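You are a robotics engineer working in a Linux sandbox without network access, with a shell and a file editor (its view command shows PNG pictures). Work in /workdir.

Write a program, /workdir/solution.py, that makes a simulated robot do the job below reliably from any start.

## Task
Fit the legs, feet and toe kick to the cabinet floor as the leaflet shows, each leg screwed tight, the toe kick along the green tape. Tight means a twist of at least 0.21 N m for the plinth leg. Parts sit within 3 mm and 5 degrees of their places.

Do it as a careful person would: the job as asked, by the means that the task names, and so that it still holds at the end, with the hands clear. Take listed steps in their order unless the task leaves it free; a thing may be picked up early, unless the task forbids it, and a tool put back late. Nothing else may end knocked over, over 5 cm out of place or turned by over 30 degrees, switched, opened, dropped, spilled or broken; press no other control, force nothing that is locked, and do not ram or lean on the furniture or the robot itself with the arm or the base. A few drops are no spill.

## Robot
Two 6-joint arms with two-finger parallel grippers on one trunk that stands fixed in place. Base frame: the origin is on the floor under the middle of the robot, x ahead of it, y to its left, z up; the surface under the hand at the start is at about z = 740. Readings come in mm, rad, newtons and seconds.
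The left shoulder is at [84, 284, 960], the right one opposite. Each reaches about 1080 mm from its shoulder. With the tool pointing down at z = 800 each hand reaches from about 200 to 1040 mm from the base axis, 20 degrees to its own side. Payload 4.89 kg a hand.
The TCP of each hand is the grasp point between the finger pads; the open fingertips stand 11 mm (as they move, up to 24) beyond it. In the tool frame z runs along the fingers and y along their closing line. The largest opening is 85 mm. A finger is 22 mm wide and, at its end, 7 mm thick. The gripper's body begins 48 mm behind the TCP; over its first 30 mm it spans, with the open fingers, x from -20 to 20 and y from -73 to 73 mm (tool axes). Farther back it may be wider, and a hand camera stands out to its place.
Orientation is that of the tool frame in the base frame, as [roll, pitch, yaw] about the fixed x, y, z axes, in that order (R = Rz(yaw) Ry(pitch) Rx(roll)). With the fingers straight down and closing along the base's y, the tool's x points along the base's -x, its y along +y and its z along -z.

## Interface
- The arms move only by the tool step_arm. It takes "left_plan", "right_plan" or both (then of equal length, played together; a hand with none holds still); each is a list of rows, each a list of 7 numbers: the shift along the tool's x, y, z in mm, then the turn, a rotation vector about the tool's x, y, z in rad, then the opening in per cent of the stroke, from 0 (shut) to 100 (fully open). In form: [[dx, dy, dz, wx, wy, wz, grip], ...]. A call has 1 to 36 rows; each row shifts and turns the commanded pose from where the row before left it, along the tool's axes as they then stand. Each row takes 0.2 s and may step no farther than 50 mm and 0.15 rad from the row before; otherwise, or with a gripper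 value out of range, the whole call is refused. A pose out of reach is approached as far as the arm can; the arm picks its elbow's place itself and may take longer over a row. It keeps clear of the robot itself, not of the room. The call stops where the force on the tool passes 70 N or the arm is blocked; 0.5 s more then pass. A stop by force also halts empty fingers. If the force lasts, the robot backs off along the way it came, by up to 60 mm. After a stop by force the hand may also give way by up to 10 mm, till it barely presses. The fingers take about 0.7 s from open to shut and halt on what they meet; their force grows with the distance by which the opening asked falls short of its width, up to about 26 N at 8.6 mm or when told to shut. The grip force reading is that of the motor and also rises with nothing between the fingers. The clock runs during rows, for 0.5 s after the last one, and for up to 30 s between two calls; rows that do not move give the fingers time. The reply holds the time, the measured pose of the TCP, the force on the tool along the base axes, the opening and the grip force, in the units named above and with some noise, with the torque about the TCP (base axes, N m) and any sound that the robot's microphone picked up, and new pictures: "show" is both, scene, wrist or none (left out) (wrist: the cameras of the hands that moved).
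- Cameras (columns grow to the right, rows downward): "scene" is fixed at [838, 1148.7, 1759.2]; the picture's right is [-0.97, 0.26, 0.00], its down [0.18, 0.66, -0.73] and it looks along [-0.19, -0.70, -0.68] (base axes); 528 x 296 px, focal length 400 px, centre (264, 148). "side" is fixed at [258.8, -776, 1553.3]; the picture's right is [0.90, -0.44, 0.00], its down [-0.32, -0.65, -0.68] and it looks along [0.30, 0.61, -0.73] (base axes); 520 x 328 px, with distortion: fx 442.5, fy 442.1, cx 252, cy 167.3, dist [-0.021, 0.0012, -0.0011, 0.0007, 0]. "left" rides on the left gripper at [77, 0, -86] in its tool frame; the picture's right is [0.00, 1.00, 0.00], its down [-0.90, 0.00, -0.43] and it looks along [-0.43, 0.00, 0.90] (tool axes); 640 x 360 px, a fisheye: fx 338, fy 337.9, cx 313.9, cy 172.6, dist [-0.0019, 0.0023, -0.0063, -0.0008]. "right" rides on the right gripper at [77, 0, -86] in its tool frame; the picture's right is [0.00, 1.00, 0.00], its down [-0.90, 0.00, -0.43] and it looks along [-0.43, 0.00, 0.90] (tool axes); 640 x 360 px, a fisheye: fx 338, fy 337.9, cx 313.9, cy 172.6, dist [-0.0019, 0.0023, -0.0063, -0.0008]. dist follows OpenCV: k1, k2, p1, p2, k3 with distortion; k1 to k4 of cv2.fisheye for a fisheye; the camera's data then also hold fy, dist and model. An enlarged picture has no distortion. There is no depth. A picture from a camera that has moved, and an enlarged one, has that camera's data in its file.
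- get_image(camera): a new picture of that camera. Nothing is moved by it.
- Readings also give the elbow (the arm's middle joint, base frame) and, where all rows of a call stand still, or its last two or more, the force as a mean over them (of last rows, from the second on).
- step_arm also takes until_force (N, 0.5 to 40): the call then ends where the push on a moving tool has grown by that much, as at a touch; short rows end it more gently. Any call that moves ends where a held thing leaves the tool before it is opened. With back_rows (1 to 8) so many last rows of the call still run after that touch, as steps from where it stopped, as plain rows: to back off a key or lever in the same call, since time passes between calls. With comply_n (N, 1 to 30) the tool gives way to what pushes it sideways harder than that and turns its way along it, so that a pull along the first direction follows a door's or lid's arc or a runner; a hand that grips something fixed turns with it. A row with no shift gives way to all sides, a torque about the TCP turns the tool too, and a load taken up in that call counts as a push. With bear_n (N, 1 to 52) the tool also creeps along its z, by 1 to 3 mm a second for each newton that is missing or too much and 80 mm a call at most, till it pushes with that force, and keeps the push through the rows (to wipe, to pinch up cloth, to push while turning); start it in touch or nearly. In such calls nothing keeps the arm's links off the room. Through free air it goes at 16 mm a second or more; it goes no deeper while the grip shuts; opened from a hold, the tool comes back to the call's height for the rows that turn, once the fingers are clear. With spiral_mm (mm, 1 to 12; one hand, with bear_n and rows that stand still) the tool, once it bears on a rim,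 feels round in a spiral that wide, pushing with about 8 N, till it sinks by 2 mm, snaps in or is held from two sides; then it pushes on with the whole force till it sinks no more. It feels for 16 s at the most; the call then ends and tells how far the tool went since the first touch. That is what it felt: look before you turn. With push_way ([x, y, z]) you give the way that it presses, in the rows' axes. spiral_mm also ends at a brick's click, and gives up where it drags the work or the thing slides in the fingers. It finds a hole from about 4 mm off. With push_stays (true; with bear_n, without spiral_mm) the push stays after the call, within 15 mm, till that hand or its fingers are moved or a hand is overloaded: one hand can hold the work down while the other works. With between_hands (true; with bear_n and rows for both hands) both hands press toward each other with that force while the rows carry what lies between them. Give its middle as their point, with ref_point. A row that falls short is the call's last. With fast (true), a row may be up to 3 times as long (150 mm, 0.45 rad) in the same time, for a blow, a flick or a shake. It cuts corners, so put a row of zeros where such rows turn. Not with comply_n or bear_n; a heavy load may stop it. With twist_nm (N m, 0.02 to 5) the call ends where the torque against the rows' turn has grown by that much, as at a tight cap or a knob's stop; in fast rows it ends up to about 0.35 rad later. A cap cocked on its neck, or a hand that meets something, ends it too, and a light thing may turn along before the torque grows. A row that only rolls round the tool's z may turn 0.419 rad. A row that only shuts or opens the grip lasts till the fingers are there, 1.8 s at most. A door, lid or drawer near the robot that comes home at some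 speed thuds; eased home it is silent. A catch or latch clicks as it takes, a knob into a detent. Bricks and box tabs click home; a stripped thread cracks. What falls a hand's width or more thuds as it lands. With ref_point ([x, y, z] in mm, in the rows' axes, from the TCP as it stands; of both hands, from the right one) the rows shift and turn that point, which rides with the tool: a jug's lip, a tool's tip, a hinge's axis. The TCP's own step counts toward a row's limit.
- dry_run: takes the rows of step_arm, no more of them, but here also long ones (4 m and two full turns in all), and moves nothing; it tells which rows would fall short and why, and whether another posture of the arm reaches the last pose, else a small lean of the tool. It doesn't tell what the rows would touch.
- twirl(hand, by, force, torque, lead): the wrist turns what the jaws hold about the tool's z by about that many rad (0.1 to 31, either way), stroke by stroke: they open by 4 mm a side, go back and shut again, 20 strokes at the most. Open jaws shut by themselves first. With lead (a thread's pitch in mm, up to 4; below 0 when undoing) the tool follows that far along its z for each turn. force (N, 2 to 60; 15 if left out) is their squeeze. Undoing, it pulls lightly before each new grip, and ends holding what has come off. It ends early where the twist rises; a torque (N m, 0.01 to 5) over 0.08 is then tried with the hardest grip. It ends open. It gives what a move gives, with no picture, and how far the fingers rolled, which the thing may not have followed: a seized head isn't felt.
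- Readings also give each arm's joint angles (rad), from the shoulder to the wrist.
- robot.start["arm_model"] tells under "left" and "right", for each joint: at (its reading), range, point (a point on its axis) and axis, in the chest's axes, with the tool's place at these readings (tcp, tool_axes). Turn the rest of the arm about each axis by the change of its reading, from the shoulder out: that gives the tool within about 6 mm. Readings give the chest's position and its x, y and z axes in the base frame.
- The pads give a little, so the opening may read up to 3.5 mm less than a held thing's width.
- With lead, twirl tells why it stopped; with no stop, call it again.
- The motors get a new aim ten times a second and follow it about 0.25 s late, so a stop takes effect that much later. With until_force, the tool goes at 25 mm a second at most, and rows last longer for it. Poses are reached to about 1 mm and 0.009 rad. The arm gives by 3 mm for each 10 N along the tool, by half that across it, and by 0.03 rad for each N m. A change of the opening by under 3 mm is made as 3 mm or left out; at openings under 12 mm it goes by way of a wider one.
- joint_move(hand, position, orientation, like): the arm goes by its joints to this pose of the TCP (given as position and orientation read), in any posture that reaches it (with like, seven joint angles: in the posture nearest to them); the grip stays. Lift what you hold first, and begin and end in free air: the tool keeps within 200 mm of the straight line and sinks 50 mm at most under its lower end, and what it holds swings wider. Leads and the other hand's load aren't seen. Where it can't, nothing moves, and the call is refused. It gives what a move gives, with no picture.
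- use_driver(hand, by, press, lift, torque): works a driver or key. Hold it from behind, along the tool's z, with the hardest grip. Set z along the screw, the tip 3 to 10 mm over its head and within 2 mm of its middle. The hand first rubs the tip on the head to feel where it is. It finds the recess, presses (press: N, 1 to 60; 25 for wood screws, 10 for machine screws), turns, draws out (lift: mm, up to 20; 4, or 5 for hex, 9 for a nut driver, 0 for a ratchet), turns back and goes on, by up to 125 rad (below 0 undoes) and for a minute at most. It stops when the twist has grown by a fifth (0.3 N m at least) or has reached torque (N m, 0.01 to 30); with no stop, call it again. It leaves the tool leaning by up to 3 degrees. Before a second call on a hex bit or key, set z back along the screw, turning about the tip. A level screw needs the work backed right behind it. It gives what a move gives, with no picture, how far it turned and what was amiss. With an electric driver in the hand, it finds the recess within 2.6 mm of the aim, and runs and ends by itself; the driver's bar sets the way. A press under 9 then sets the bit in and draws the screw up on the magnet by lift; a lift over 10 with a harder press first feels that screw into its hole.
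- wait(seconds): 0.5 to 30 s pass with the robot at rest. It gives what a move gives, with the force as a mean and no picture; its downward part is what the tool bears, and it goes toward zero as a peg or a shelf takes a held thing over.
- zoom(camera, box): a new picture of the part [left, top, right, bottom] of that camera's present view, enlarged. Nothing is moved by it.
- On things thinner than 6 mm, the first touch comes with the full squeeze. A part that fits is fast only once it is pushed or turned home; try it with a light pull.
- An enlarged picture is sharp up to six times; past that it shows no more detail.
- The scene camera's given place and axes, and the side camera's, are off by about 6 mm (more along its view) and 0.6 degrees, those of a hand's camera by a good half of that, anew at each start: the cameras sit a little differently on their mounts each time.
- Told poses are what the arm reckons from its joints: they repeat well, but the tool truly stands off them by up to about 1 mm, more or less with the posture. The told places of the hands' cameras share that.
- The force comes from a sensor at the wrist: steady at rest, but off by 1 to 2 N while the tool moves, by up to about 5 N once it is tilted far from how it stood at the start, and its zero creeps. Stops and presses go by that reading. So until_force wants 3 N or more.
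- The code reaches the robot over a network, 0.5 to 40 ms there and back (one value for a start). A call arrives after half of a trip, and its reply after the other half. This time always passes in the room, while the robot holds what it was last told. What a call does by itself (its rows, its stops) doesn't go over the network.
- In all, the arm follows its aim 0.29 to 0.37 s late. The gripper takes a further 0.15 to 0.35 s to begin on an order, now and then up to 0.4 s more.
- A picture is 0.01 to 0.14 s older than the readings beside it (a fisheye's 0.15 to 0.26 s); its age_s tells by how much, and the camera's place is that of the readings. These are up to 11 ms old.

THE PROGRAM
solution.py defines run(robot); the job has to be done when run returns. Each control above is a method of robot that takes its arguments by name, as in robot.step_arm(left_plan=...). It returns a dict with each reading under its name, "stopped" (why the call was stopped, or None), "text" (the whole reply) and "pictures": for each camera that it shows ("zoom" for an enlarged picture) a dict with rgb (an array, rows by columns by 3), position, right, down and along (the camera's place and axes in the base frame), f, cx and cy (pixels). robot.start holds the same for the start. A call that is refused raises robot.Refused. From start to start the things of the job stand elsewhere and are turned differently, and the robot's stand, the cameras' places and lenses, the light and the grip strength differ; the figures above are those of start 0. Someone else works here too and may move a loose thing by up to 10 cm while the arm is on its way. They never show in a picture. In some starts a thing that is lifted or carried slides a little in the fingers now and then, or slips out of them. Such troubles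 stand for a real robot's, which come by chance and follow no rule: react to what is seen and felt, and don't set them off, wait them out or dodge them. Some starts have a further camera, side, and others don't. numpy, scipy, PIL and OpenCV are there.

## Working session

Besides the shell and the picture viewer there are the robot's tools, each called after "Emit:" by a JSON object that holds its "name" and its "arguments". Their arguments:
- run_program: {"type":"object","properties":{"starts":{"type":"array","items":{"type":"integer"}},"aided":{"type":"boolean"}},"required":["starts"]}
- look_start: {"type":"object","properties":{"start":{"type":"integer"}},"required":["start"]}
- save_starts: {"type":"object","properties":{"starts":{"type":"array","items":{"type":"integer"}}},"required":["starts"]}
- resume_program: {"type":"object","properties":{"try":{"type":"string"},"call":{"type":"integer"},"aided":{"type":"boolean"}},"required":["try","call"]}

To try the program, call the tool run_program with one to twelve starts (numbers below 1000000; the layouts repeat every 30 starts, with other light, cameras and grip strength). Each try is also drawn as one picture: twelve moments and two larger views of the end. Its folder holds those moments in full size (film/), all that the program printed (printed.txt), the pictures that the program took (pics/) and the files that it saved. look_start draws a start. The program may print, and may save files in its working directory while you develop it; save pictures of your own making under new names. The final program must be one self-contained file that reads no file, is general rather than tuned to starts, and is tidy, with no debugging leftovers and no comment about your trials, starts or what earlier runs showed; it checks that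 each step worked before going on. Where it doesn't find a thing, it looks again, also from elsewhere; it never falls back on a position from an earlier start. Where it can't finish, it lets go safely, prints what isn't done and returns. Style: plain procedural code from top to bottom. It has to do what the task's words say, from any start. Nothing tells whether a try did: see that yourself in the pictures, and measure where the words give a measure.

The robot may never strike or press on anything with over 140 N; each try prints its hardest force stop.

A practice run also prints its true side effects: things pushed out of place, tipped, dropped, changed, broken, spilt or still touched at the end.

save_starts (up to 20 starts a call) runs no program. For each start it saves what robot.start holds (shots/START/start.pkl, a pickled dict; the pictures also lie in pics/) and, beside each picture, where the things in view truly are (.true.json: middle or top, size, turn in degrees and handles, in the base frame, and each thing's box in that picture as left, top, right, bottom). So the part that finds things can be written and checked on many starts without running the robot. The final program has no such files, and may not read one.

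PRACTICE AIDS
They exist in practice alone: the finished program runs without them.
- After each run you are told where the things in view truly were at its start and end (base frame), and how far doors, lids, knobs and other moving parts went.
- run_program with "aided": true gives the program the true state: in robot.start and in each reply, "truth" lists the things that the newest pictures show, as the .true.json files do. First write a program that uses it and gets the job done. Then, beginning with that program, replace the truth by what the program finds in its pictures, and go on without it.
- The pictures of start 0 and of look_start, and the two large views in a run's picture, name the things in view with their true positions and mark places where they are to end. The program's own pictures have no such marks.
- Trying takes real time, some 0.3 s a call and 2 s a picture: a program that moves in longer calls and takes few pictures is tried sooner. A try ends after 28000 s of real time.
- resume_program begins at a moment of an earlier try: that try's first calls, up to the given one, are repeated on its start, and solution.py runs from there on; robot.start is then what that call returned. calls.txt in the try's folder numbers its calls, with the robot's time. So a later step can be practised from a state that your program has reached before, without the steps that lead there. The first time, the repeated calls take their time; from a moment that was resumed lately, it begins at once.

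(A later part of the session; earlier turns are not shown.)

```bash
cd /workdir; cat dev/[a-z]_*.py | cmp - solution.py && echo clean-build; sed -n 420,900p solution.py
```

```text
clean-build
def blot(mask, view, points):
    cv2.fillConvexPoly(mask, cv2.convexHull(project(view, points).round().clip(-9999, 9999).astype(np.int32)), 0)


def sample(image, pixels, mode=cv2.INTER_LINEAR):
    grid = pixels.astype(np.float32).reshape(len(pixels), -1, 2)
    return cv2.remap(image, grid, None, mode).reshape(pixels.shape[:-1] + image.shape[2:])


def outline(view, kind, pose, others=()):
    """The edges that the camera would see of a thing at this pose: points, their pixels and the pixels' normals."""
    sight, size = np.linspace(middle(kind, pose), eye(view)[:3, 3], 20), norm(SHAPES[kind]['half'])
    hidden = [(other['kind'], inverse(other['pose']) @ pose) for other in others if gap(sight, size, [other]) < 0]
    edges = visible_edges(kind, carry(inverse(pose), eye(view)[:3, 3]), hidden)
    points = carry(pose, edges[:, :3])
    pixels = project(view, points)
    along = project(view, points + edges[:, 3:] @ pose[:3, :3].T) - pixels
    seen = in_sight(view, points)
    return points[seen], pixels[seen], along[seen, ::-1] * (1, -1) / norm(along[seen])[:, None]


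def in_sight(view, points):
    """Which points lie in the picture and not behind a finger."""
    column, row = project(view, points).round().astype(int).T
    return view['free'][row.clip(0, view['free'].shape[0] - 1), column.clip(0, view['free'].shape[1] - 1)] > 0


def find_edges(view, pixels, normals, reach):
    """For each pixel, the way along its normal to the likeliest edge, and a weight from 0 to 1."""
    steps = np.arange(-reach - 2, reach + 3)
    grid = pixels[:, None] + steps[:, None] * normals[:, None]
    aside = 1.5 * normals[:, None, ::-1] * (1, -1)
    one, mid, other = (sample(view['image'], grid + k * aside) for k in (-1, 0, 1))
    profile = (one + mid + other) / 3
    across = norm(profile[:, 2:] - profile[:, :-2]) / 2
    along = norm(other - one)[:, 2:-2] / 3
    before, here, after = across[:, :-2], across[:, 1:-1], across[:, 2:]
    worth = (here >= before) * (here > after) * (here > 2 * along) * here ** 2 / (here ** 2 + 0.015 ** 2)
    best = np.arange(len(pixels)), (worth * (1 - 0.6 * abs(steps[2:-2]) / reach)).argmax(1)
    bend = (2 * here - before - after)[best].clip(1e-6)
    return best[1] - reach + ((after - before)[best] / (2 * bend)).clip(-0.5, 0.5), worth[best]


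def edge_terms(view, kind, pose, reach, others=()):
    """Edge points, the directions in which the picture pulls them, how far (mm), and their weights."""
    points, pixels, normals = outline(view, kind, pose, others)
    if len(points) == 0:
        return points, points, np.zeros(0), np.zeros(0)
    camera = eye(view)
    depth = (points - camera[:3, 3]) @ camera[:3, 2]
    scale = view['f'] / depth.mean()
    reach = max(2, round(reach * scale))
    miss, weight = find_edges(view, pixels, normals, reach)
    slant = -((pixels - view['centre']) * normals).sum(1) / view['f']
    pull = np.column_stack([normals, slant]) @ camera[:3, :3].T * (view['f'] / depth / scale)[:, None]
    return points, pull, miss / scale, weight


def levers(points, pull, frame):
    """How the edge points follow small shifts and turns in the given frame."""
    return np.hstack([pull @ frame[:3, :3], np.cross(points - frame[:3, 3], pull) @ frame[:3, :3]])


def robust_step(lever, miss, weight, reach, slack, so_far):
    step = np.zeros(len(slack))
    for width in (reach, reach / 2, reach / 3, reach / 4):
        trust = weight / (1 + ((miss - lever @ step) / width) ** 2) ** 2
        step = np.linalg.solve(lever.T @ (lever * trust[:, None]) + np.diag(slack ** -2.0),
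                               lever.T @ (miss * trust) - so_far / slack ** 2)
    return step


def fit(views, kind, pose, slack, reaches=(3, 2, 1, 0.7), axes=np.eye(4), others=()):
    """Moves the pose till its edges lie on the pictures'. Gives it with the share of its edges that were found.

    slack tells how freely it shifts along (mm) and turns about (degrees) the given axes.
    """
    slack, moved = np.array(slack) * (1, 1, 1, DEG, DEG, DEG), np.zeros(6)
    for reach in reaches:
        terms = [edge_terms(view, kind, pose, reach, others) for view in views]
        points, pull, miss, weight = (np.concatenate(part) for part in zip(*terms))
        if len(points) < 20:
            return pose, 0.0
        frame = axes.copy()
        frame[:3, 3] = middle(kind, pose)
        lever = levers(points, pull, frame)
        step = robust_step(lever, miss, weight, reach, slack, moved)
        pose = frame @ shift(*step[:3]) @ turn(*step[3:]) @ inverse(frame) @ pose
        moved += step
    return pose, float(np.mean(np.minimum(2 * weight, 1) * (abs(miss - lever @ step) < reach)))


def calibrate(hand, views, floor):
    """Finds how the camera sits on the hand, together with the floor's pose, from views around the floor."""
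    slack = np.array([3, 3, 4, 0.5 * DEG, 0.5 * DEG, 0.5 * DEG, 20, 20, 0.3, 1e-6, 1e-6, 5 * DEG])
    moved = np.zeros(12)
    for reach in (9, 7, 5, 3, 2, 1.5, 1.5):
        terms = []
        for view in views:
            points, pull, miss, weight = edge_terms(view, 'floor', floor, reach)
            terms.append((np.hstack([-levers(points, pull, eye(view)), levers(points, pull, floor)]), miss, weight))
        lever, miss, weight = (np.concatenate(part) for part in zip(*terms))
        step = robust_step(lever, miss, weight, reach + 1.5, slack, moved)
        arms[hand]['mount'] = arms[hand]['mount'] @ shift(*step[:3]) @ turn(*step[3:6])
        floor = floor @ shift(*step[6:9]) @ turn(*step[9:])
        moved += step
    return floor, float(np.mean(np.minimum(2 * weight, 1) * (abs(miss) < reach)))


# ---------------------------------------------------------------- finding things in pictures

WORKTOP = (230, -790), (1150, 790)   # the stretch of table that the arms reach
PLAIN = 1.15   # a match that is better than this needs no second look


def edge_field(view, grid):
    """How plainly an unknown thing's edge runs through each pixel, as a vector at twice its direction on the table."""
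    camera = eye(view)
    scale = view['f'] * -camera[2, 2] / (camera[2, 3] - TABLE)
    image = cv2.GaussianBlur(view['image'], (0, 0), 0.4 * scale)
    across, down = (cv2.Sobel(image, cv2.CV_32F, k, 1 - k, scale=max(1, scale) / 8) for k in (1, 0))
    field = ((down + 1j * across) ** 2).sum(2)
    free, unknown = view['free'].copy(), view['free'].copy()
    for wall in every('wall'):
        beside = carry(inverse(wall['pose']), camera[:3, 3])[1]
        blot(free, view, carry(wall['pose'], list(itertools.product((-15, 60), (beside - 400, beside + 400), (0,)))))
    for leaflet in every('leaflet'):
        card = corners('leaflet', leaflet['pose'])
        blot(free, view, np.vstack([0.9 * card[:2] + 0.1 * card[2:4], card[2:4]]))
    for thing in things:
        for pixel in outline(view, thing['kind'], thing['pose'])[1].round().astype(int):
            cv2.circle(unknown, pixel.tolist(), round(2.6 * scale), 0, -1)
    field = field / (abs(field) + 0.025 ** 2) * np.exp(2j * math.atan2(camera[1, 0], camera[0, 0])) * free * unknown
    return cv2.GaussianBlur(np.dstack([field.real, field.imag, free]).astype(np.float32), (0, 0), 0.65 * grid * scale)


def chart(views, low, high, grid=2.5):
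    """A map of the pictures' edges over a stretch of the table; its layers, one for each height, are made on demand."""
    views = [view for view in views if eye(view)[2, 2] < -0.8] or views
    return dict(views=views, fields=[edge_field(view, grid) for view in views], low=np.array(low, float), grid=grid,
                size=tuple(int(side / grid) for side in np.subtract(high, low)), layers={})


def rectify(view, image, origin, grid, size, height):
    """The image laid out on a level plane at this height over the table; columns run along x, rows along y."""
    plane = np.array([[grid, 0, origin[0]], [0, grid, origin[1]], [0, 0, TABLE + height], [0, 0, 1]])
    lens = np.array([[view['f'], 0, view['centre'][0], 0], [0, view['f'], view['centre'][1], 0], [0, 0, 1, 0]])
    return cv2.warpPerspective(image, lens @ inverse(eye(view)) @ plane, size, flags=cv2.INTER_LINEAR | cv2.WARP_INVERSE_MAP)


def layer(area, height):
    if height not in area['layers']:
        total = sum(rectify(view, field, area['low'], area['grid'], area['size'], height)
                    for view, field in zip(area['views'], area['fields']))
        area['layers'][height] = total[..., :2] / np.maximum(total[..., 2:], 1.5)
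    return area['layers'][height]


def likeness(area, kind, pose):
    """How well the thing's edges match the map, for each place of its middle."""
    camera = np.array([0, 0, 450.0])
    edges = visible_edges(kind, carry(inverse(pose), camera))
    points, along = carry(pose, edges[:, :3]), edges[:, 3:] @ pose[:3, :3].T
    heights = np.round(points[:, 2] / 4).astype(int)
    along = along - (camera - points) * (along[:, 2] / (camera - points)[:, 2])[:, None]
    double = 2 * np.arctan2(along[:, 1], along[:, 0])
    cells = np.round(points[:, :2] / area['grid']).astype(int)
    reach, total, count = abs(cells).max(), 0, 0
    for height in np.unique(heights):
        here = heights == height
        if here.mean() > 0.06:
            stamp = np.zeros((2 * reach + 1, 2 * reach + 1, 2), np.float32)
            np.add.at(stamp, (cells[here, 1] + reach, cells[here, 0] + reach),
                      np.stack([np.cos(double[here]), np.sin(double[here])], 1))
            wide = cv2.copyMakeBorder(layer(area, 4 * height), *[reach] * 4, cv2.BORDER_CONSTANT)
            total, count = total + cv2.matchTemplate(wide, stamp, cv2.TM_CCORR), count + here.sum()
    return total / count


def guesses(area, kind, heights, askew):
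    """The likeliest poses on the map for each way in which the thing can rest, the best first."""
    found = []
    step = min(15, 1.3 * area['grid'] / SHAPES[kind]['half'].max() / DEG * 2)
    leaning = [(turn(y=lean * DEG) @ turn(z=spin * DEG), 360)
               for lean in range(15, 180, 19) for spin in range(0, RESTS[kind][0][1], 45)]
    for (attitude, period), height in itertools.product(leaning if askew else RESTS[kind], heights):
        poses = [shift(z=height) @ turn(z=yaw * DEG) @ resting(kind, attitude) for yaw in np.arange(0, period, step)]
        best, which = np.zeros(area['size'][::-1], np.float32), np.zeros(area['size'][::-1], int)
        for number, pose in enumerate(poses):
            score = likeness(area, kind, pose)
            which[score > best] = number
            best = np.maximum(best, score)
        for row, column in np.argwhere((best == cv2.dilate(best, np.ones((9, 9)))) & (best > 0.12)):
            place = area['low'] + area['grid'] * np.array([column, row])
            found.append((best[row, column], shift(*place, TABLE) @ poses[which[row, column]]))
    return sorted(found, key=lambda guess: -guess[0])


def best_views(views, kind, pose, count=4):
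    points = carry(pose, core(kind)[:40])
    worth = [in_sight(view, points).mean() - norm(eye(view)[:2, 3] - points.mean(0)[:2]) / 2000 for view in views]
    return [views[k] for k in np.argsort(worth)[::-1][:count] if worth[k] > min(0.2, max(worth) - 0.01)]


def colour(views, kind, pose):
    """Brightness and redness of what the pictures show there, against the table's."""
    points = carry(pose, core(kind))
    red, green, _ = np.vstack([sample(view['image'], project(view, points))[in_sight(view, points)]
                               for view in views] + [np.ones(3)]).T.clip(0.05) ** 2
    return np.median(green), np.median(red / green)


def has_colour(views, kind, pose):
    bright, red = colour(views, kind, pose)
    return KIT[kind][1] < bright < KIT[kind][2] and KIT[kind][3] < red < KIT[kind][4]


def overlaps(kind, pose, others):
    for other in others:
        apart, between = norm(middle(kind, pose) - middle(other['kind'], other['pose'])), inverse(other['pose']) @ pose
        if apart < norm(SHAPES[kind]['half']) + norm(SHAPES[other['kind']]['half']):
            inside = (distance(other['kind'], carry(between, core(kind))),
                      distance(kind, carry(inverse(between), core(other['kind']))))
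            if apart < 15 or max(np.mean(depth < 0) for depth in inside) > 0.08:
                return True
    return False


def best_fit(views, kind, starts, *settings, doubt=0.0, **options):
    """The best of the fits from these starts; each mm away from the first start counts against a fit by doubt."""
    fits = [fit(views, kind, start, *settings, **options) for start in starts]
    return max(fits, key=lambda fitted: fitted[1] - doubt * strayed(kind, fitted[0], starts[0]))


def evidence(views, kind, pose, others):
    """How many more edges the pictures show near this pose than chance would give."""
    pose, share = fit(views, kind, pose, (4, 4, 2, 3, 3, 6), (1.5, 1.2, 1), others=others)
    return (share - 0.4) * sum(len(outline(view, kind, pose, others)[0]) for view in views)


def candidates(area, kind, count, heights, askew=False):
    """Poses at which the pictures may show such a thing, with how plainly they do."""
    found = []
    slack = (5, 5, 1, 4, 4, 8) if askew or kind == 'foot' else (5, 5, 1 if kind == 'board' else 0.01, 0.01, 0.01, 8)
    spreads = dict(leaflet=[[shift(y=y) for y in range(-45, 46, 15)]],
                   board=[[shift(x) @ turn(z=yaw * DEG) for x in (-12, 0, 12) for yaw in (-1.5, 1.5)],
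                          [shift(y=y) @ flip for y in range(-60, 61, 15) for flip in (UPRIGHT, FLIPS['board'])]])
    for score, pose in guesses(area, kind, heights, askew)[:600]:
        if overlaps(kind, pose, things + [dict(kind=kind, pose=plain) for worth, plain in found if worth > PLAIN]):
            continue
        views = best_views(area['views'], kind, pose)
        if has_colour(views, kind, pose):
            for spread in spreads.get(kind, [[UPRIGHT]]):
                pose, share = best_fit(views, kind, pose @ spread, slack, (3 * area['grid'], 4, 2, 1.2), others=things)
            found.append((share + score, pose))
            if len(found) >= count:
                break
    return found

# ---------------------------------------------------------------- moving clear of things

def lattice(x, y, z, pitch, radius):
    axes = [np.linspace(low, high, math.ceil(abs(high - low) / pitch) + 1) for low, high in (x, y, z)]
    return [(a, b, c, radius) for a, b, c in itertools.product(*axes) if a in x or b in y or c in z]


@functools.lru_cache(None)
def hand_balls(opening):
    """Fingers, knuckles, body and camera as balls (x, y, z, radius) in the tool frame."""
    inner, tip, wide = opening / 2, finger_tip(opening), 62 + 0.15 * opening
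    knuckle = np.linspace((12.7, -77), (inner + 7.7, tip - 44), 12)[:-1]
    finger = np.array(lattice((-11, 11), (inner, inner + 7.5), (tip - 4, tip), 4, 0)
                      + lattice((-11, 11), (inner, inner + 7.5), (tip - 38, tip - 9), 7.5, 0)
                      + lattice((-8, 8), (inner + 13.5, inner + 13.5), (tip - 39, tip - 7), 6, 0.5)
                      + lattice((-16, 16), (inner + 4, inner + 31), (tip - 60, tip - 44), 11, 2)
                      + [(x, y, z, 6.5) for x in (-12, 0, 12) for y, z in knuckle])
    body = (lattice((-19, 19), (-wide, wide), (-100, -51), 17, 3) + lattice((62, 98), (-15, 15), (-121, -87), 18, 5)
            + lattice((-55, -30), (-15, 15), (-125, -88), 19, 5) + [(0, 0, z, 47) for z in range(-130, -230, -30)])
    return np.vstack([finger, finger * (1, -1, 1, 1), body])


def arm_balls(joints):
    return np.vstack([np.linspace(joints[0], joints[1], 3), np.linspace(joints[1], joints[2], 3),
                      np.linspace(joints[2], joints[3], 7), np.linspace(joints[4], joints[5], 7)])


def other_hand(hand):
    return HANDS[hand == 'left']


def parking(hand):
    base = arms[hand]['base']
    return shift(base[0] + 280, 1.6 * base[1], TABLE + 340) @ DOWN


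def is_parked(hand):
    return norm(tool_pose(hand)[:3, 3] - parking(hand)[:3, 3]) < 20


def robot_room(hand, points, radii, links):
    """The least room that a hand and its arm's links have from the other arm, and that the hand has from its own."""
    idle = other_hand(hand)
    waiting = tool_pose(idle) if arms[idle]['load'] else parking(idle)
    joints = solve_arm(idle, waiting)[1]
    other = np.vstack([arm_balls(joints), arms[idle]['base'], np.linspace(joints[0], carry(waiting, (0, 0, -40)), 4)])
    own = np.vstack([links[-7:], arms[hand]['base'], arms[hand]['base'] - (0, 0, 90)])
    return min((norm(points[:, None] - other).min(1) - radii).min() - 105, norm(links[:, None] - other).min() - 171,
               (norm(points[:, None] - own).min(1) - radii).min() - 95)


def clearance(hand, pose, opening, others, load=None, spare=0.1):
    """The least room that hand, arm and load have at this pose; far below 0 if it is out of reach."""
    _, joints, left = solve_arm(hand, pose)
    if left < spare:
        return -100.0
    balls, links = hand_balls(round(opening)), arm_balls(joints)
    points, radii = carry(pose, balls[:, :3]), balls[:, 3]
    if load:
        held = carry(pose @ inverse(load['grip']), SHAPES[load['kind']]['edges'][::3, :3])
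        held = np.vstack([held, held - (0, 0, 12)])   # it may sag in the fingers
        points, radii = np.vstack([points, held]), np.append(radii, np.zeros(len(held)))
    apart = robot_room(hand, points[::7], radii[::7], links)
    points, radii = np.vstack([points, links]), np.append(radii, np.full(len(links), 66))
    plate = norm((points[:, ::2] - arms[hand]['base'][::2] - PLATE_EDGE).clip(0))
    return gap(points, radii, others, min(30, apart, (np.minimum(points[:, 2] - TABLE, plate) - radii).min()))


def go(robot, hand, pose, step=45.0, rest=0, exact=False):
    """Moves straight to the pose through free air and rests there for some rows."""
    for _ in range(3):
        reply = follow(robot, hand, way(hand, tool_pose(hand), pose, step) + [pose] * max(rest, exact))
        if reply['stopped']:
            raise Trouble(reply['stopped'])
        short = norm(tool_pose(hand)[:3, 3] - pose[:3, 3]) + 40 * norm(turn_between(tool_pose(hand), pose))
        if short < (0.9 if exact else 7):
            return
    if short > 4:
        raise Trouble(f'the {hand} arm falls short of its aim')


def drawn_in(hand, pose, spare):
    """The pose, drawn toward the arm's base till it is in reach; None if that doesn't help."""
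    inward = arms[hand]['base'][:2] - pose[:2, 3]
    nearer = (shift(*inward * far / norm(inward)) @ pose for far in range(0, 200, 20))
    return next((one for one in nearer if in_reach(hand, one, spare)), None)


def routes(hand, start, goal, spare):
    """Lists of stops on the way to the goal: straight there, or up, across and down, if need be with a detour."""
    yield [goal]
    base = arms[hand]['base']
    sidesteps = (0, 0), (-25, 0), (25, 0), (0, -25), (0, 25)
    for aside, detour, rise in itertools.product(sidesteps, (False, True), (0, 30, 60, 100, 150, 220, -80)):
        height = max(start[2, 3], goal[2, 3]) + rise
        up, over = (drawn_in(hand, shift(z=max(height - end[2, 3], 0)) @ end, spare)
                    for end in (shift(*aside) @ start, goal))
        if up is not None and over is not None:
            yield [up] + [shift(base[0] + 450, 0.6 * base[1], height) @ DOWN] * detour + [over, goal]


def travel(robot, hand, goal, rest=1):
    """Takes the first route to the goal that keeps clear of all things, and rests there for some rows."""
    start, load, opening = tool_pose(hand), arms[hand]['load'], now[hand + '_gripper_width']
    spare = np.clip(min(solve_arm(hand, end)[2] for end in (start, goal)) - 0.04, -0.3, 0.02)
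    tight = [(end, clearance(hand, end, opening, all_but(load), load, -1) - 3) for end in (start, goal)]

    def free(pose, margin):
        need = min(margin, *(room + 0.1 * norm(pose[:2, 3] - end[:2, 3]) for end, room in tight))
        return clearance(hand, pose, opening, all_but(load), load, spare) > need

    for margin, stops in itertools.product((18, 2), routes(hand, start, goal, spare + 0.03)):
        path = [start]
        for stop in stops:
            if not np.allclose(path[-1], stop):
                path += way(hand, path[-1], stop, 16 if load else 22, 0.065)
        if all(free(pose, margin) for pose in path[1:]):
            reply = follow(robot, hand, path[2:-1:2] + [goal] * (1 + rest))
            if reply['stopped']:
                raise Trouble(reply['stopped'])
            if norm(tool_pose(hand)[:3, 3] - goal[:3, 3]) > 8:
                go(robot, hand, goal, rest=rest)
            return
    raise Trouble(f'the {hand} arm finds no free way')


def park(robot, hand):
    """Takes an empty hand out of the other's way."""
    if not arms[hand]['load'] and not is_parked(hand):
        travel(robot, hand, parking(hand))


def set_fingers(robot, hand, opening):
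    arms[hand]['opening'] = opening
    note(robot.step_arm(**{hand + '_plan': [[0, 0, 0, 0, 0, 0, opening / 0.85]]}))
    return now[hand + '_gripper_width']


# ---------------------------------------------------------------- looking

def snap(robot, hand, points, margin=0.0):
    """An enlarged picture of these points from where the hand stands."""
    lens = robot.start['pictures'][hand]
    seen = carry(inverse(tool_pose(hand) @ CAMERA), points)
    aside = norm(seen[:, :2]).clip(1e-6)
    pixels = seen[:, :2] * (lens['f'] * np.arctan2(aside, seen[:, 2]) / aside)[:, None] + (lens['cx'], lens['cy'])
    size = np.array(lens['rgb'].shape[1::-1])
    low, high = pixels.min(0).clip(0, size), pixels.max(0).clip(0, size)
    half = np.clip((high - low).max() / 2 + margin * lens['f'] / norm(seen).mean(), 55, 0.46 * size[1])
    centre = ((low + high) / 2).clip(half, size - half)
    picture = robot.zoom(camera=hand, box=[*map(float, centre - half), *map(float, centre + half)])['pictures']['zoom']
    tool = tool_pose(hand)
    axes = np.array([picture['right'], picture['down'], picture['along']]).T
    tool[:3, :3] = Rotation.from_matrix(axes @ CAMERA[:3, :3].T).as_matrix()
    return develop(picture, hand, tool, now[hand + '_gripper_width'])


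def viewpoint(hand, points, away, lean=0, heading=None, ignore=None):
    """A free pose from which the camera sees the points, near the lean (degrees from above) and heading asked for."""
    target, roll = (points.min(0) + points.max(0)) / 2, solve_arm(hand, tool_pose(hand))[0][5]
    options, first = [], (heading or 0) + 0.35 * math.sin(2 * len(setbacks))   # after a setback, from elsewhere
    for yaw, tip, more in itertools.product(np.arange(0, 360, 20) * DEG, (0, -12, 12, 25, 38), (0, 70)):
        pose = turn(z=first + yaw) @ turn(y=(25.47 - lean - tip) * DEG) @ DOWN
        pose[:3, 3] = target - carry(pose @ CAMERA, (0, 0, away + more))
        angles, joints, spare = solve_arm(hand, pose)
        if spare > 0.1:
            turning = abs(angles[5] - roll) if heading is None else 5 * abs(wrap(yaw))
            options.append((turning + 0.15 * abs(tip) + 0.03 * more + 0.05 * max(joints[0, 0] - 800, 0), pose))
    tall = [thing for thing in all_but(ignore) if corners(thing['kind'], thing['pose'])[:, 2].max() > TABLE + 70]
    best, least = None, np.inf
    for cost, pose in sorted(options, key=lambda option: option[0]):
        if cost < least and clearance(hand, pose, 85, things) > 25:
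            rays = carry(pose @ CAMERA, (0, 0, 0)) - points[::max(1, len(points) // 12)]
            cost += sum(gap(carry(pose @ CAMERA, (0, 0, 0)) - np.linspace(0.2, 0.95, 30)[:, None] * ray, 0, tall, 5) < 3
                        for ray in rays)
            if cost < least:
                best, least = pose, cost
    if best is None:
        raise Trouble(f'the {hand} camera finds no place to look from')
    return best


def look(robot, hand, points, away, margin, **wishes):
    park(robot, other_hand(hand))
    travel(robot, hand, viewpoint(hand, np.array(points), away, **wishes), rest=4)
    if arms[hand]['opening'] < 85:
        set_fingers(robot, hand, 85)
    return snap(robot, hand, points, margin)


def survey(robot, hand, lean=0):
    """Overlapping pictures of this hand's half of the table."""
    side = np.sign(arms[hand]['base'][1])
    spots = [(x, y) for x, order in ((420, 1), (660, -1), (900, 1)) for y in (110, 340, 570)[::order]]
    return [look(robot, hand, [(x, side * y, TABLE)], 440, 300, lean=lean) for x, y in spots]


def floor_guesses(views):
    """Where the floor may lie, from the green tape."""
    origin, size = np.array([200, -800]), (500, 800)
    total = 0
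    for view in views:
        red, green, blue = np.log(view['image'] + 0.2).transpose(2, 0, 1)
        total = total + rectify(view, np.dstack([2 * green - red - blue, 0 * red + 1]) * view['free'][..., None],
                                origin, 2, size, FLOOR_TOP)
    green = cv2.GaussianBlur(total[..., 0] / np.maximum(total[..., 1], 1), (0, 0), 1)
    tape = (green > (np.median(green) + np.percentile(green, 99.8)) / 2).astype(np.uint8)
    contour = max(cv2.findContours(tape, cv2.RETR_EXTERNAL, cv2.CHAIN_APPROX_NONE)[0], key=cv2.contourArea)
    centre, (wide, long), angle = cv2.minAreaRect(contour)
    return [shift(*origin + 2 * np.array(centre), TABLE) @ turn(z=(angle + 90 * (wide > long) + flip) * DEG)
            @ shift(-113, aside) for flip in (0, 180) for aside in range(-24, 25, 8)]


def settle_floor(views, poses):
    return best_fit(views, 'floor', poses, (9, 9, 0.01, 0.01, 0.01, 3), (8, 5, 3))[0]


def calibrate_on_floor(robot, hand, floor, views):
    """Looks at the floor from several sides, and corrects this arm's camera and readings to agree with it."""
    for extra in (0, 25):
        for heading, lean, away in ((140, 5, 400), (70, 42, 380), (0, 45, 380), (-70, 42, 380), (-140, 5, 400)):
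            views.append(look(robot, hand, corners('floor', floor['pose']), away, 15,
```

```bash
cd /workdir && sed -n 900,1486p solution.py
```

```text
            views.append(look(robot, hand, corners('floor', floor['pose']), away, 15,
                              lean=lean, heading=(heading + extra) * DEG))
        first = settle_floor(views[-5:], [floor['pose'] @ shift(x, y) for x in (-6, 0, 6) for y in (-8, 0, 8)])
        pose, share = calibrate(hand, views, first)
        if share > 0.5:
            floor['pose'] = floor.setdefault('seat', shift(z=TABLE - pose[2, 3]) @ pose)
            arms[hand]['correction'] = floor['pose'][:3, 3] - pose[:3, 3]
            for view in views:
                view['tool'] = shift(*arms[hand]['correction']) @ view['tool']
            return
        arms[hand]['mount'] = np.eye(4)
    raise Trouble(f'the {hand} camera could not be calibrated on the cabinet floor')


# ---------------------------------------------------------------- taking stock

def hand_for(point):
    """The hand that is at work, if the point is within its easy reach, or else the nearer one."""
    far = {hand: norm(arms[hand]['base'][:2] - point[:2]) for hand in HANDS}
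    return min(HANDS, key=lambda hand: far[hand] - 300 * (far[hand] < 800 and not is_parked(hand)))


def inspect(robot, part):
    """Looks closely at a thing from two sides and corrects its pose; False if it isn't there."""
    kind, pose = part['kind'], part['pose']
    hand = hand_for(middle(kind, pose))
    outward = bearing(middle(kind, pose) - arms[hand]['base'])
    headings = [outward - 50 * DEG, outward + 50 * DEG]
    if kind == 'board' or abs(pose[2, 2]) < 0.3:
        axis = pose[:3, 0 if kind == 'board' else 2]
        headings = [bearing(axis), bearing(-axis)]
    away = max(250, 2.1 * SHAPES[kind]['half'].max())
    views = [look(robot, hand, corners(kind, pose), away, 15, lean=32, heading=heading, ignore=part) for heading in headings]
    others, slack = all_but(part), (4, 4, 2, 3, 3, 6)
    starts = [shift(x, y) @ pose for x, y in ((0, 0), (6, 0), (-6, 0), (0, 6), (0, -6))]
    pose, share = best_fit(views, kind, starts, slack, (6, 4, 2, 1.2), others=others)
    if kind in ('socket', 'hanger'):   # their rings match at any turn
        starts = [pose @ turn(z=yaw * DEG) for yaw in range(0, 360, 12)]
        pose, share = best_fit(views, kind, starts, slack, (3, 1.2), others=others)
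    if kind in FLIPS:
        pose = max((pose, pose @ FLIPS[kind]), key=lambda start: evidence(views, kind, start, others))
    pose, share = best_fit(views, kind, [pose], slack, (1.5, 1, 0.7), others=others)
    if share < (0.8 if not has_colour(views, kind, pose) else 0.5 if kind == 'board' else 0.62):
        return False
    if tilt(pose) < 1.5:
        pose = shift(*middle(kind, pose)) @ turn(z=bearing(pose[:, 0])) @ shift(*-SHAPES[kind]['middle'])
    part['pose'] = pose
    return True


def missing(kind):
    return KIT[kind][0] - len(every(kind))


def find(robot, area, kinds, heights=(0,), askew=False):
    """Adds the things of these kinds that the map shows; doubtful ones get a closer look."""
    found = [(worth, kind, pose) for kind in kinds if missing(kind)
             for worth, pose in candidates(area, kind, missing(kind) + 4, heights, askew)]
    for worth, kind, pose in sorted(found, key=lambda candidate: -candidate[0]):
        if missing(kind) and worth > 0.6 and not overlaps(kind, pose, things):
            thing = dict(kind=kind, pose=pose)
            if worth > PLAIN or kind not in PLACES or inspect(robot, thing) and not overlaps(kind, thing['pose'], things):
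                things.append(thing)


def find_fixtures(robot, views):
    floor = every('floor')[0]['pose']
    find(robot, chart(views, floor[:2, 3] + (130, -600), floor[:2, 3] + (600, 600), 4), ['leaflet'])
    for leaflet in every('leaflet'):   # its lines also match whole panels aside
        starts = [leaflet['pose'] @ shift(y=100.5 * panels) for panels in range(-2, 3)]
        leaflet['pose'], _ = best_fit(views, 'leaflet', starts, (5, 5, 0.01, 0.01, 0.01, 8), (12, 4, 2, 1.2))
    if every('leaflet') and not every('wall'):
        back = carry(inverse(floor), corners('leaflet', every('leaflet')[0]['pose']))[:, 0].max()
        wall, share = best_fit([view for view in views if eye(view)[0, 3] > 750], 'wall',
                               [floor @ shift(back + x) for x in range(0, 100, 12)], (9, 0.01, 0.01, 0.01, 0.01, 0.5),
                               (7, 4, 2), others=things)
        things.append(dict(kind='wall', pose=wall @ shift(-8) if share > 0.5 else floor @ shift(back)))
    find(robot, chart(views, *WORKTOP, 4), ['leg_rack', 'foot_rack'])


def find_parts(robot, views, stretch=WORKTOP, heights=(0,)):
    find(robot, chart(views, *WORKTOP, 4), ['board'], (*heights, 4))
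    area = chart(views, *stretch)
    find(robot, area, ['hanger', 'leg'], heights)
    find(robot, area, ['socket', 'foot'], (*heights, 6))
    for board in every('board'):
        if missing('stand') and board['pose'][2, 3] > TABLE + 2:
            under = shift(*board['pose'][:2, 3], TABLE) @ turn(z=bearing(board['pose'][:, 1]))
            pose, _ = best_fit(best_views(views, 'stand', under, 6), 'stand', [under @ shift(x) for x in range(-40, 41, 10)],
                               (2, 2, 0.01, 0.01, 0.01, 1), (5, 3, 2, 1.2), others=things)
            things.append(dict(kind='stand', pose=pose))
    find(robot, area, ['stand'])
    find(robot, area, ['hanger', 'leg', 'socket', 'foot'], (*heights, 6))


def take_stock(robot):
    things.clear()
    for hand in HANDS:
        arms[hand].update(mount=np.eye(4), correction=np.zeros(3))
    seen = {hand: survey(robot, hand) for hand in HANDS}
    views = seen['left'] + seen['right']
    floor = dict(kind='floor', pose=settle_floor(views, floor_guesses(views)))
    things.append(floor)
    for hand in HANDS[::-1]:
        calibrate_on_floor(robot, hand, floor, seen[hand])
    views = seen['left'] + seen['right']
    for lean in (0, 15):
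        if lean and any(missing(kind) for kind in KIT):
            views += survey(robot, 'left', lean) + survey(robot, 'right', lean)
        find_fixtures(robot, views)
        find_parts(robot, views)
    spread = [corners(thing['kind'], thing['pose'])[:, :2] for thing in things if thing['kind'] != 'wall']
    now['table'] = cv2.convexHull(np.vstack(spread).astype(np.float32))


def still_there(views, part, least):
    """Whether the pictures show that share of a part's edges where it was last seen."""
    return fit(views, part['kind'], part['pose'], (1, 1, 1, 1, 1, 1), (2, 1.2), others=all_but(part))[1] > least


def forget(part):
    things[:] = all_but(part)
    now['lost ' + part['kind']] = np.append(middle(part['kind'], part['pose'])[:2], TABLE)


def forget_moved(views, parts):
    for part in parts:
        best = best_views(views, part['kind'], part['pose'])
        if not still_there(best, part, 0.55 if has_colour(best, part['kind'], part['pose']) else 0.8):
            forget(part)


def search(robot, kind):
    """Looks for a lost part: around its last place, all over the table, and then for one that lies askew."""
    spot = now.get('lost ' + kind, every('floor')[0]['pose'][:3, 3])
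    hand, near = hand_for(spot), (spot[:2] - 190, spot[:2] + 190)
    outward = bearing(spot - arms[hand]['base'])
    close = [look(robot, hand, [spot], 340, 300, lean=15, heading=outward + aside * DEG) for aside in (-110, 0, 110)]
    forget_moved(close, [part for part in loose_parts() if norm(part['pose'][:3, 3] - spot) < 130])
    find_parts(robot, close, near, (0, 16, 24, 44))
    if any(map(missing, PLACES)):
        wide = survey(robot, 'left', 8) + survey(robot, 'right', 8)
        find_fixtures(robot, wide)
        forget_moved(wide, loose_parts())
        find_parts(robot, wide, WORKTOP, (0, 16, 24))
        find_parts(robot, wide, WORKTOP, (32, 44, 88))
    if missing(kind) and kind != 'board':
        close += [look(robot, hand, [spot], 340, 300, lean=28, heading=outward + aside * DEG) for aside in (-55, 55, 180)]
        find(robot, chart(close, *near), [kind], (0, 12, 24), askew=True)


def locate(robot, part):
    """Finds just where a part is; if it has gone from its last place, the plan has to be made anew."""
    if not inspect(robot, part):
        forget(part)
        search(robot, part['kind'])
        raise Trouble(f'a {part["kind"]} was not where it had been')


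# ---------------------------------------------------------------- choosing a grip

HOVER = 55.0
MOST_LEAN = 78.0   # degrees
TIPPED = turn(y=70 * DEG)   # from here a part that is let go falls upright


@functools.lru_cache(None)
def grips(kind):
    """The ways to hold a part, as tool poses in its own frame, with its width and the length on which the pads bear."""
    tools, sizes = [], []
    for width, frame, yaws, wall, heights, depths in HOLDS[kind]:
        tip, axis = finger_tip(width), [(0, 0, z) for z in np.arange(*wall, 0.5)]
        turns = frame @ np.array([turn(z=yaw * DEG) for yaw in yaws])
        for height, depth, lean in itertools.product(heights, depths, range(-180, 180, 15)):
            tool = shift(z=height) @ turn(y=lean * DEG) @ DOWN @ shift(z=depth - tip)
            x, _, z = carry(inverse(tool), axis).T
            length = 0.5 * np.sum((abs(x) < 10) & (z < tip - 1) & (z > tip - 36))
            if length >= 4:
                tools.append(turns @ tool)
                sizes += [(width, length)] * len(turns)
    return np.vstack(tools), *np.transpose(sizes)


def above(tool, height):
    """The tool's pose, raised in the plane of its pads."""
    up = (0, 0, 1) - tool[2, 1] * tool[:3, 1]
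    return shift(*up * height / norm(up)) @ tool


def awkwardness(tools):
    """A cost that grows as the tool leans and as its closing line leaves the level."""
    lean, slant = tilt(tools @ DOWN), np.arcsin(abs(tools[..., 2, 1]).clip(0, 1)) / DEG
    return np.where((lean < MOST_LEAN) & (slant < 37), (lean / 45) ** 2 + (slant / 14) ** 2, np.inf)


def finger_room(hand, width, tool, rise, others):
    """A cost for the lack of room at this pose and on the way down to it, and the best opening."""
    best = np.inf, 0
    if not in_reach(hand, above(tool, rise + 20)) or (shut := clearance(hand, tool, width, others)) < 0.7:
        return best
    for cost, extra in ((0, 18), (0.4, 10), (1.3, 5)):
        if cost + 4 / shut < best[0] and width + extra < 85:
            rooms = [clearance(hand, above(tool, height), width + extra, others) for height in (0, rise / 3, rise)]
            if min(rooms) > 0.7:
                best = min(best, (cost + 4 / min(shut, *rooms) + 4 / min(rooms[1:]), width + extra))
    return best


def is_shut_in(part, others):
    """Whether these things leave neither hand an easy grip on the part."""
    tools, widths, _ = grips(part['kind'])
    return not any(finger_room(hand, width, tool, HOVER, others)[0] < 4
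                   for tool, width in zip(part['pose'] @ tools, widths) if awkwardness(tool) < 2 for hand in HANDS)


def twins(kind, grip):
    """Turns of a part about its own axis that make no difference."""
    if kind in ROUND:
        return np.array([turn(z=yaw * DEG - bearing(grip[:, 1])) for yaw in range(0, 360, 30)])
    return np.array([UPRIGHT, turn(z=math.pi)] if kind == 'socket' else [UPRIGHT])


def plan_move(part, ends, rise):
    """The easiest way to take a part to one of these poses, which it enters from rise above; None if there is none."""
    kind, others, known = part['kind'], all_but(part), {}
    tools, widths, lengths = grips(kind)
    costs = awkwardness(part['pose'] @ tools) + 10 / lengths.clip(0, 20)
    if kind == 'leg':   # seen end on, it wouldn't show how it sits in the fingers
        cameras = (tools @ CAMERA)[:, :3, 3] - SHAPES[kind]['middle']
        costs += 3 * (abs(cameras[:, 2]) > 0.87 * norm(cameras))
    for tried in part.get('tried', ()):
        costs += 0.4 * (norm(tools[:, :3, 3] - tried[:3, 3]) < 8) + 0.4 * (abs(tools[:, :3, 1] @ tried[:3, 1]) > 0.9)
    lean = np.min([abs(tilt(tools @ DOWN) - tilt(end)) for end in ends], 0)
    least = np.where(lean < MOST_LEAN, (lean / 45) ** 2, np.inf)
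    best = dict(cost=30)
    for number in np.argsort(costs + least):
        grip, width = tools[number], widths[number]
        if costs[number] + least[number] + 2 >= best['cost']:
            break
        fingers = hand_balls(round(width + 3))
        if gap(carry(part['pose'] @ grip, fingers[:, :3]), fingers[:, 3], [part]) < 1.2:
            continue
        for hand in HANDS:
            cramped, opening = finger_room(hand, width, part['pose'] @ grip, HOVER, others)
            so_far = costs[number] + cramped + 0.7 * (hand != hand_for(part['pose'][:3, 3]))
            if so_far + least[number] + 0.5 >= best['cost']:
                continue
            goals = (np.array(ends)[:, None] @ twins(kind, grip)).reshape(-1, 4, 4)
            for goal, cost in zip(goals, so_far + awkwardness(goals @ grip)):
                if cost + 0.5 < best['cost']:
                    key = hand, (goal @ grip + 1e-4).round(2).tobytes()
                    if key not in known:
                        known[key] = finger_room(hand, width, goal @ grip, max(rise, HOVER), others)
                    if cost + known[key][0] < best['cost']:
                        best = dict(cost=cost + known[key][0], hand=hand, grip=grip, width=width, opening=opening,
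                                    end=goal, release=known[key][1], rise=rise)
    return best if 'hand' in best else None


def free_spots(part, count):
    """Roomy spots near the part and within easy reach, on the stretch of table that the things found have marked out."""
    size, spots = SHAPES[part['kind']]['half'].max(), []
    grid = [np.array([x, y, TABLE + 10]) for x in range(400, 860, 25) for y in range(-600, 601, 25)
            if cv2.pointPolygonTest(now['table'], (x, y), True) > 0.6 * size]
    for spot in sorted(grid, key=lambda spot: 0.04 * norm(spot - part['pose'][:3, 3]) + 0.05 * abs(spot[0] - 550)
                       - gap(spot[None], size, all_but(part), 60)):
        if len(spots) < count and all(norm(spot - other) > 100 for other in spots):
            spots.append(spot)
    return spots


def plan_aside(part):
    """A way to set the part down on a free spot: upright, or else as much nearer to upright as the hand can turn it."""
    kind = part['kind']
    spots = free_spots(part, 14 if kind == 'board' else 3)
    halfway = dict(board=[], leg=[turn(y=90 * DEG)]).get(kind, [TIPPED])
    for attitude in (UPRIGHT, *halfway, part['pose']):
        poses = [turn(z=yaw * DEG) @ resting(kind, attitude) for yaw in range(0, 360, 30)]
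        if attitude is UPRIGHT:
            poses = poses[:1] if kind in ROUND else poses
        elif attitude is not TIPPED:
            poses = sorted(poses, key=lambda pose: 3 * pose[0, 2] - pose[0, 0])[:3]   # its top toward the robot
        ends = [shift(*spot[:2], TABLE) @ pose for spot in spots for pose in poses]
        ends = [end for end in ends if gap(carry(end, SHAPES[kind]['edges'][:, :3]), 0, all_but(part)) > 15]
        if ends and (plan := plan_move(part, ends, 10)):
            return dict(plan, tipped=attitude is TIPPED)
    return None


# ---------------------------------------------------------------- handling a part

def feel(robot, hand, pose, force):
    """Moves toward the pose, gently at both ends, till the push has grown by that force; gives how far it stays short."""
    fine = way(hand, tool_pose(hand), pose, 1.2)
    follow(robot, hand, fine[:-4][:10] + fine[12:-4:3] + fine[-4:], until_force=force)
    return norm(tool_pose(hand)[:3, 3] - pose[:3, 3])


def feel_around(robot, hand, force):
    """Bears down and circles till what the hand holds has found its way in."""
    note(robot.step_arm(**{hand + '_plan': [[0] * 7] * 6}, bear_n=force, spiral_mm=4,
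                        push_way=(-tool_pose(hand)[2, :3]).tolist()))


def is_held(hand, plan):
    return abs(now[hand + '_gripper_width'] - plan['width']) < 3


def let_go(robot, hand, opening, rise=HOVER):
    set_fingers(robot, hand, opening)
    arms[hand]['load'] = None
    go(robot, hand, above(tool_pose(hand), rise), 12)


def pick_up(robot, part, plan):
    hand, kind, tool = plan['hand'], part['kind'], part['pose'] @ plan['grip']
    park(robot, other_hand(hand))
    set_fingers(robot, hand, plan['opening'])
    travel(robot, hand, above(tool, HOVER), rest=4)
    if not still_there([snap(robot, hand, corners(kind, part['pose']), 10)], part, 0.42):
        raise Trouble(f'the {kind} has been moved')
    if not follow(robot, hand, way(hand, tool_pose(hand), tool, 5), until_force=6)['stopped']:
        go(robot, hand, tool, exact=True)
        set_fingers(robot, hand, 0)
    if not is_held(hand, plan):
        let_go(robot, hand, plan['opening'])
        raise Trouble(f'the fingers have missed the {kind}')
    part['grip'] = inverse(part['pose']) @ tool_pose(hand)
    arms[hand]['load'] = part
    go(robot, hand, shift(z=max(plan['rise'], HOVER)) @ tool, 10)


def see_load(robot, part, plan):
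    """Finds how the part sits in the fingers. Gives its goal, as the same pictures show what it goes onto."""
    hand, kind, end, tool = plan['hand'], part['kind'], plan['end'], tool_pose(plan['hand'])
    pose = tool @ inverse(part['grip'])
    if not is_held(hand, plan):
        raise Trouble(f'the {kind} has slipped')
    if kind == 'board':
        if 'base' not in plan:
            return end @ part['grip']
        helper = other_hand(hand)
        clip = carry(pose, [(-20, 125 * np.sign(arms[helper]['base'][1] * pose[1, 1]), 30)])
        views = [look(robot, helper, clip, 300, 110, lean=50, heading=bearing(pose[:, 0]) + aside * DEG)
                 for aside in (-50, 50)]
        park(robot, helper)
    else:
        views = [snap(robot, hand, np.vstack([corners(kind, pose), corners(kind, end)]), 12)]
    closing = turn(z=bearing(part['grip'][:, 1]) - 90 * DEG)
    reaches = 4, 2.5, 1.5, 0.8, 0.5
    starts = [pose] if kind in ROUND else [pose @ turn(z=yaw * DEG) for yaw in (0, -7, 7)]
    pose, share = best_fit(views, kind, starts, (4, 1, 4, 0.001, 0.001, 4), reaches, axes=pose @ closing)
    starts = [above(tool, -sag) @ shift(aside) @ turn(y=swing / SHAPES[kind]['half'].max()) @ inverse(tool) @ pose
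              for sag, aside, swing in itertools.product(range(0, 29, 7), (0, -6, 6), (0, -8, 8, -16, 16))]
    slid, better = best_fit(views, kind, starts, (4, 1, 4, 0.001, 8, 4), reaches, axes=pose @ closing, doubt=0.006)
    if strayed(kind, slid, pose) > 1 and better > share + 0.02:
        pose, share = slid, better
    if share < 0.4:
        raise Trouble(f'the {kind} cannot be made out in the fingers')
    part['grip'] = inverse(pose) @ tool
    if base := plan.get('base'):
        others = [thing for thing in all_but(base) if thing is not part] + [dict(kind=kind, pose=pose)]
        seen, share = best_fit(views, base['kind'], [base['pose']], (1, 1, 0.5, 0.001, 0.001, 0.001), others=others)
        if share > 0.5:
            end = shift(*seen[:3, 3] - base['seat'][:3, 3]) @ end
    return end @ part['grip']


def tip_over(robot, part, plan):
    """Lets a part that stands tipped on the table fall upright between the fingers."""
    set_fingers(robot, plan['hand'], plan['release'])
    note(robot.wait(seconds=1))
    lowest = min(corners(part['kind'], part['pose']), key=lambda corner: corner[2])
    part['pose'] = shift(*lowest) @ turn(*-part['pose'][:3, 1] * tilt(TIPPED) * DEG) @ shift(*-lowest) @ part['pose']


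def can_set_down(hand, part, tool, rise):
    width = now[hand + '_gripper_width']
    return all(clearance(hand, above(tool, height), width, all_but(part), spare=0) > -3 for height in (0, rise, HOVER))


def put_down(robot, part, plan):
    hand, rise = plan['hand'], plan['rise']
    may_circle = 'base' in plan and part['kind'] != 'board'   # the board's pins would swing the hangers
    travel(robot, hand, shift(z=rise + 20) @ plan['end'] @ part['grip'], rest=4)
    for _ in range(3):
        goal = see_load(robot, part, plan)
        if not can_set_down(hand, part, goal, rise + 20):
            raise Trouble(f'the {part["kind"]} has slid too far in the fingers')
        go(robot, hand, shift(z=rise) @ goal, 10, exact=True)
        if feel(robot, hand, shift(z=-1) @ goal, 5) > 3 and may_circle and is_held(hand, plan):
            feel_around(robot, hand, 6)
        if tool_pose(hand)[2, 3] < goal[2, 3] + (2.5 if 'base' in plan else 8):
            part['pose'] = plan['end']
            if plan.get('tipped'):
                tip_over(robot, part, plan)
            let_go(robot, hand, plan['release'], max(rise, HOVER))
            return
        go(robot, hand, shift(z=goal[2, 3] + rise + 20 - tool_pose(hand)[2, 3]) @ tool_pose(hand), 8, rest=4)
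    raise Trouble(f'the {part["kind"]} does not go down')


def move_part(robot, part, plan):
    part.setdefault('tried', []).append(plan['grip'])
    pick_up(robot, part, plan)
    put_down(robot, part, plan)


def empty_hands(robot):
    """Puts back what a hand still holds; what has slipped out is expected on the table below."""
    for hand in HANDS:
        if part := arms[hand]['load']:
            if set_fingers(robot, hand, 0) > 4:
                back = part['pose'] @ part['grip']
                if not can_set_down(hand, part, back, 20):
                    back = part['pose'] @ part['tried'][-1]
                travel(robot, hand, shift(z=HOVER) @ back)
                feel(robot, hand, back, 5)
            else:
                part['pose'] = shift(*tool_pose(hand)[:2, 3], TABLE) @ resting(part['kind'], UPRIGHT)
            let_go(robot, hand, min(now[hand + '_gripper_width'] + 10, 85))


def stand_back(robot):
    try:
        empty_hands(robot)
        for hand in HANDS:
            park(robot, hand)
    except (Trouble, robot.Refused) as trouble:
        print(f'The hands could not be parked: {trouble}.')


def screw_tight(robot, leg, seat):
    """Takes the leg from above and turns it till the twist is well over what counts as tight."""
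    hand = hand_for(seat[:3, 3])
    tool = shift(*carry(seat, (0, 0, 86))) @ turn(z=bearing(seat[:3, 3] - arms[hand]['base'])) @ DOWN
    park(robot, other_hand(hand))
    set_fingers(robot, hand, 52)
    travel(robot, hand, above(tool, HOVER))
    tight = False
    if feel(robot, hand, tool, 6) < 2:
        for _ in range(5):
            reply = note(robot.twirl(hand=hand, by=31, force=15, torque=0.28, lead=1.25))
            if tight := 'rose to the torque' in reply['text']:
                break
    let_go(robot, hand, 52)
    if not tight:
        raise Trouble('the leg has not become tight')
    leg['pose'] = seat
    return True


# ---------------------------------------------------------------- the job

def seats(kind):
    floor, height = every('floor')[0]['pose'], FLOOR_TOP + PLACES[kind][0]
    spots = dict(hanger=STUDS[:2], board=[(116.1, 0)]).get(kind, STUDS)
    return [floor @ shift(x, y, height) @ turn(z=90 * DEG * (kind == 'socket')) for x, y in spots]


def free_seats(kind):
    taken = [part.get('place') for part in every(kind)]
    return {number: seat for number, seat in enumerate(seats(kind)) if number not in taken}


def sits_in(part, seat, proud=0.0):
    """Whether the part is in this seat, or stands over it by no more than proud."""
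    kind, off = part['kind'], inverse(seat) @ part['pose']
    x, y, z = middle(kind, off) - SHAPES[kind]['middle']
    yaw = 0 if kind in ROUND else wrap(bearing(off[:, 0]) / DEG, 180 if kind == 'socket' else 360)
    return norm([x, y, z - np.clip(z, 0, proud)]) < 2.3 and math.hypot(tilt(off), yaw) < 3.5


def set_aside(robot, part):
    """Moves the part to a free spot, or if it is hemmed in, one of its neighbours."""
    def apart(other):
        return norm(middle(other['kind'], other['pose']) - middle(part['kind'], part['pose']))

    for other in sorted((other for other in loose_parts() if apart(other) < 120), key=apart):
        if other is not part:
            locate(robot, other)
        if plan := plan_aside(other):
            move_part(robot, other, plan)
            if other is part:
                return
            break
    raise Trouble(f'there was no room to take hold of the {part["kind"]}')


def clear_seats(robot, kind):
    """Sets aside the parts that would be hit or shut in by those of this kind."""
    fitted = [dict(kind=kind, pose=seat) for seat in free_seats(kind).values()]
    for part in [part for part in loose_parts() if part['kind'] != kind]:
        room = gap(corners(part['kind'], part['pose']), 0, fitted, 120)
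        if room < 20 or room < 120 and is_shut_in(part, all_but(part) + fitted) and not is_shut_in(part, all_but(part)):
            locate(robot, part)
            set_aside(robot, part)


def is_held_down(part):
    locks = [other for other in every(LOCKED_BY.get(part['kind'])) if 'place' in other]
    return gap(corners(part['kind'], part['pose']), 0, locks) < 10


def check_fitted(robot):
    """Looks again at the fitted parts that nothing holds down; one that has left its place counts as loose."""
    strays = [part for part in things if 'place' in part and not is_held_down(part)
              and not (inspect(robot, part) and sits_in(part, part['seat']))]
    for part in strays:
        del part['place']
    if strays:
        raise Trouble(f'a {strays[0]["kind"]} has left its place')


def fit_part(robot, part):
    """Looks at the part and takes the next step with it, till it is seen to be in place."""
    kind, free, tight = part['kind'], free_seats(part['kind']), False
    thread = THREAD * (kind == 'leg')
    for _ in range(6):
        locate(robot, part)
        if kind == 'board' and 'tried' in part:   # a pin may have pushed its hanger aside
            check_fitted(robot)
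        number = min(free, key=lambda number: norm(free[number][:3, 3] - part['pose'][:3, 3]))
        if sits_in(part, free[number]) and (tight or not thread):
            part.update(place=number, seat=free[number])
            return
        if thread and not tight and sits_in(part, free[number], thread):
            tight = screw_tight(robot, part, free[number])
        elif plan := plan_move(part, [shift(z=thread) @ seat for seat in free.values()], PLACES[kind][1] + 4):
            base = min(every(PLACES[kind][2]), key=lambda thing: norm(thing['pose'][:2, 3] - plan['end'][:2, 3]))
            move_part(robot, part, dict(plan, base=base))
        else:
            set_aside(robot, part)
    raise Trouble(f'the {kind} does not come to sit in its place')


def next_kind():
    return next((kind for kind in PLACES if free_seats(kind)), None)


def fit_next(robot, kind):
    """Fits one part of this kind; if that fails, another one has its turn first."""
    clear_seats(robot, kind)
    parts = [part for part in loose_parts() if part['kind'] == kind]
    if not parts:
        search(robot, kind)
        raise Trouble(f'a {kind} was missing')
    things[:] = all_but(parts[0]) + parts[:1]
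    fit_part(robot, parts[0])


def unfitted():
    return {kind: KIT[kind][0] - sum('place' in part for part in every(kind)) for kind in PLACES}


def assemble(robot):
    """Takes up the job from where it stands, and does the rest of it."""
    if 'table' not in now:
        take_stock(robot)
    if any(arms[hand]['load'] for hand in HANDS):
        empty_hands(robot)
        check_fitted(robot)
    while next_kind():
        fit_next(robot, next_kind())
    check_fitted(robot)


def run(robot):
    note(robot.start)
    for hand in HANDS:
        learn_arm(hand)
    fewest = math.inf
    while len(setbacks) < 12:
        try:
            assemble(robot)
            break
        except (Trouble, robot.Refused) as trouble:
            print(f'Setback: {trouble}.')
            if sum(unfitted().values()) < fewest:
                fewest = sum(unfitted().values())
                setbacks.clear()
            setbacks.append(str(trouble))
    stand_back(robot)
    if any(unfitted().values()):
        print('Not fitted:', ', '.join(f'{count} x {kind}' for kind, count in unfitted().items() if count))
    else:
        print('All parts are fitted, and the legs are tight.')
```

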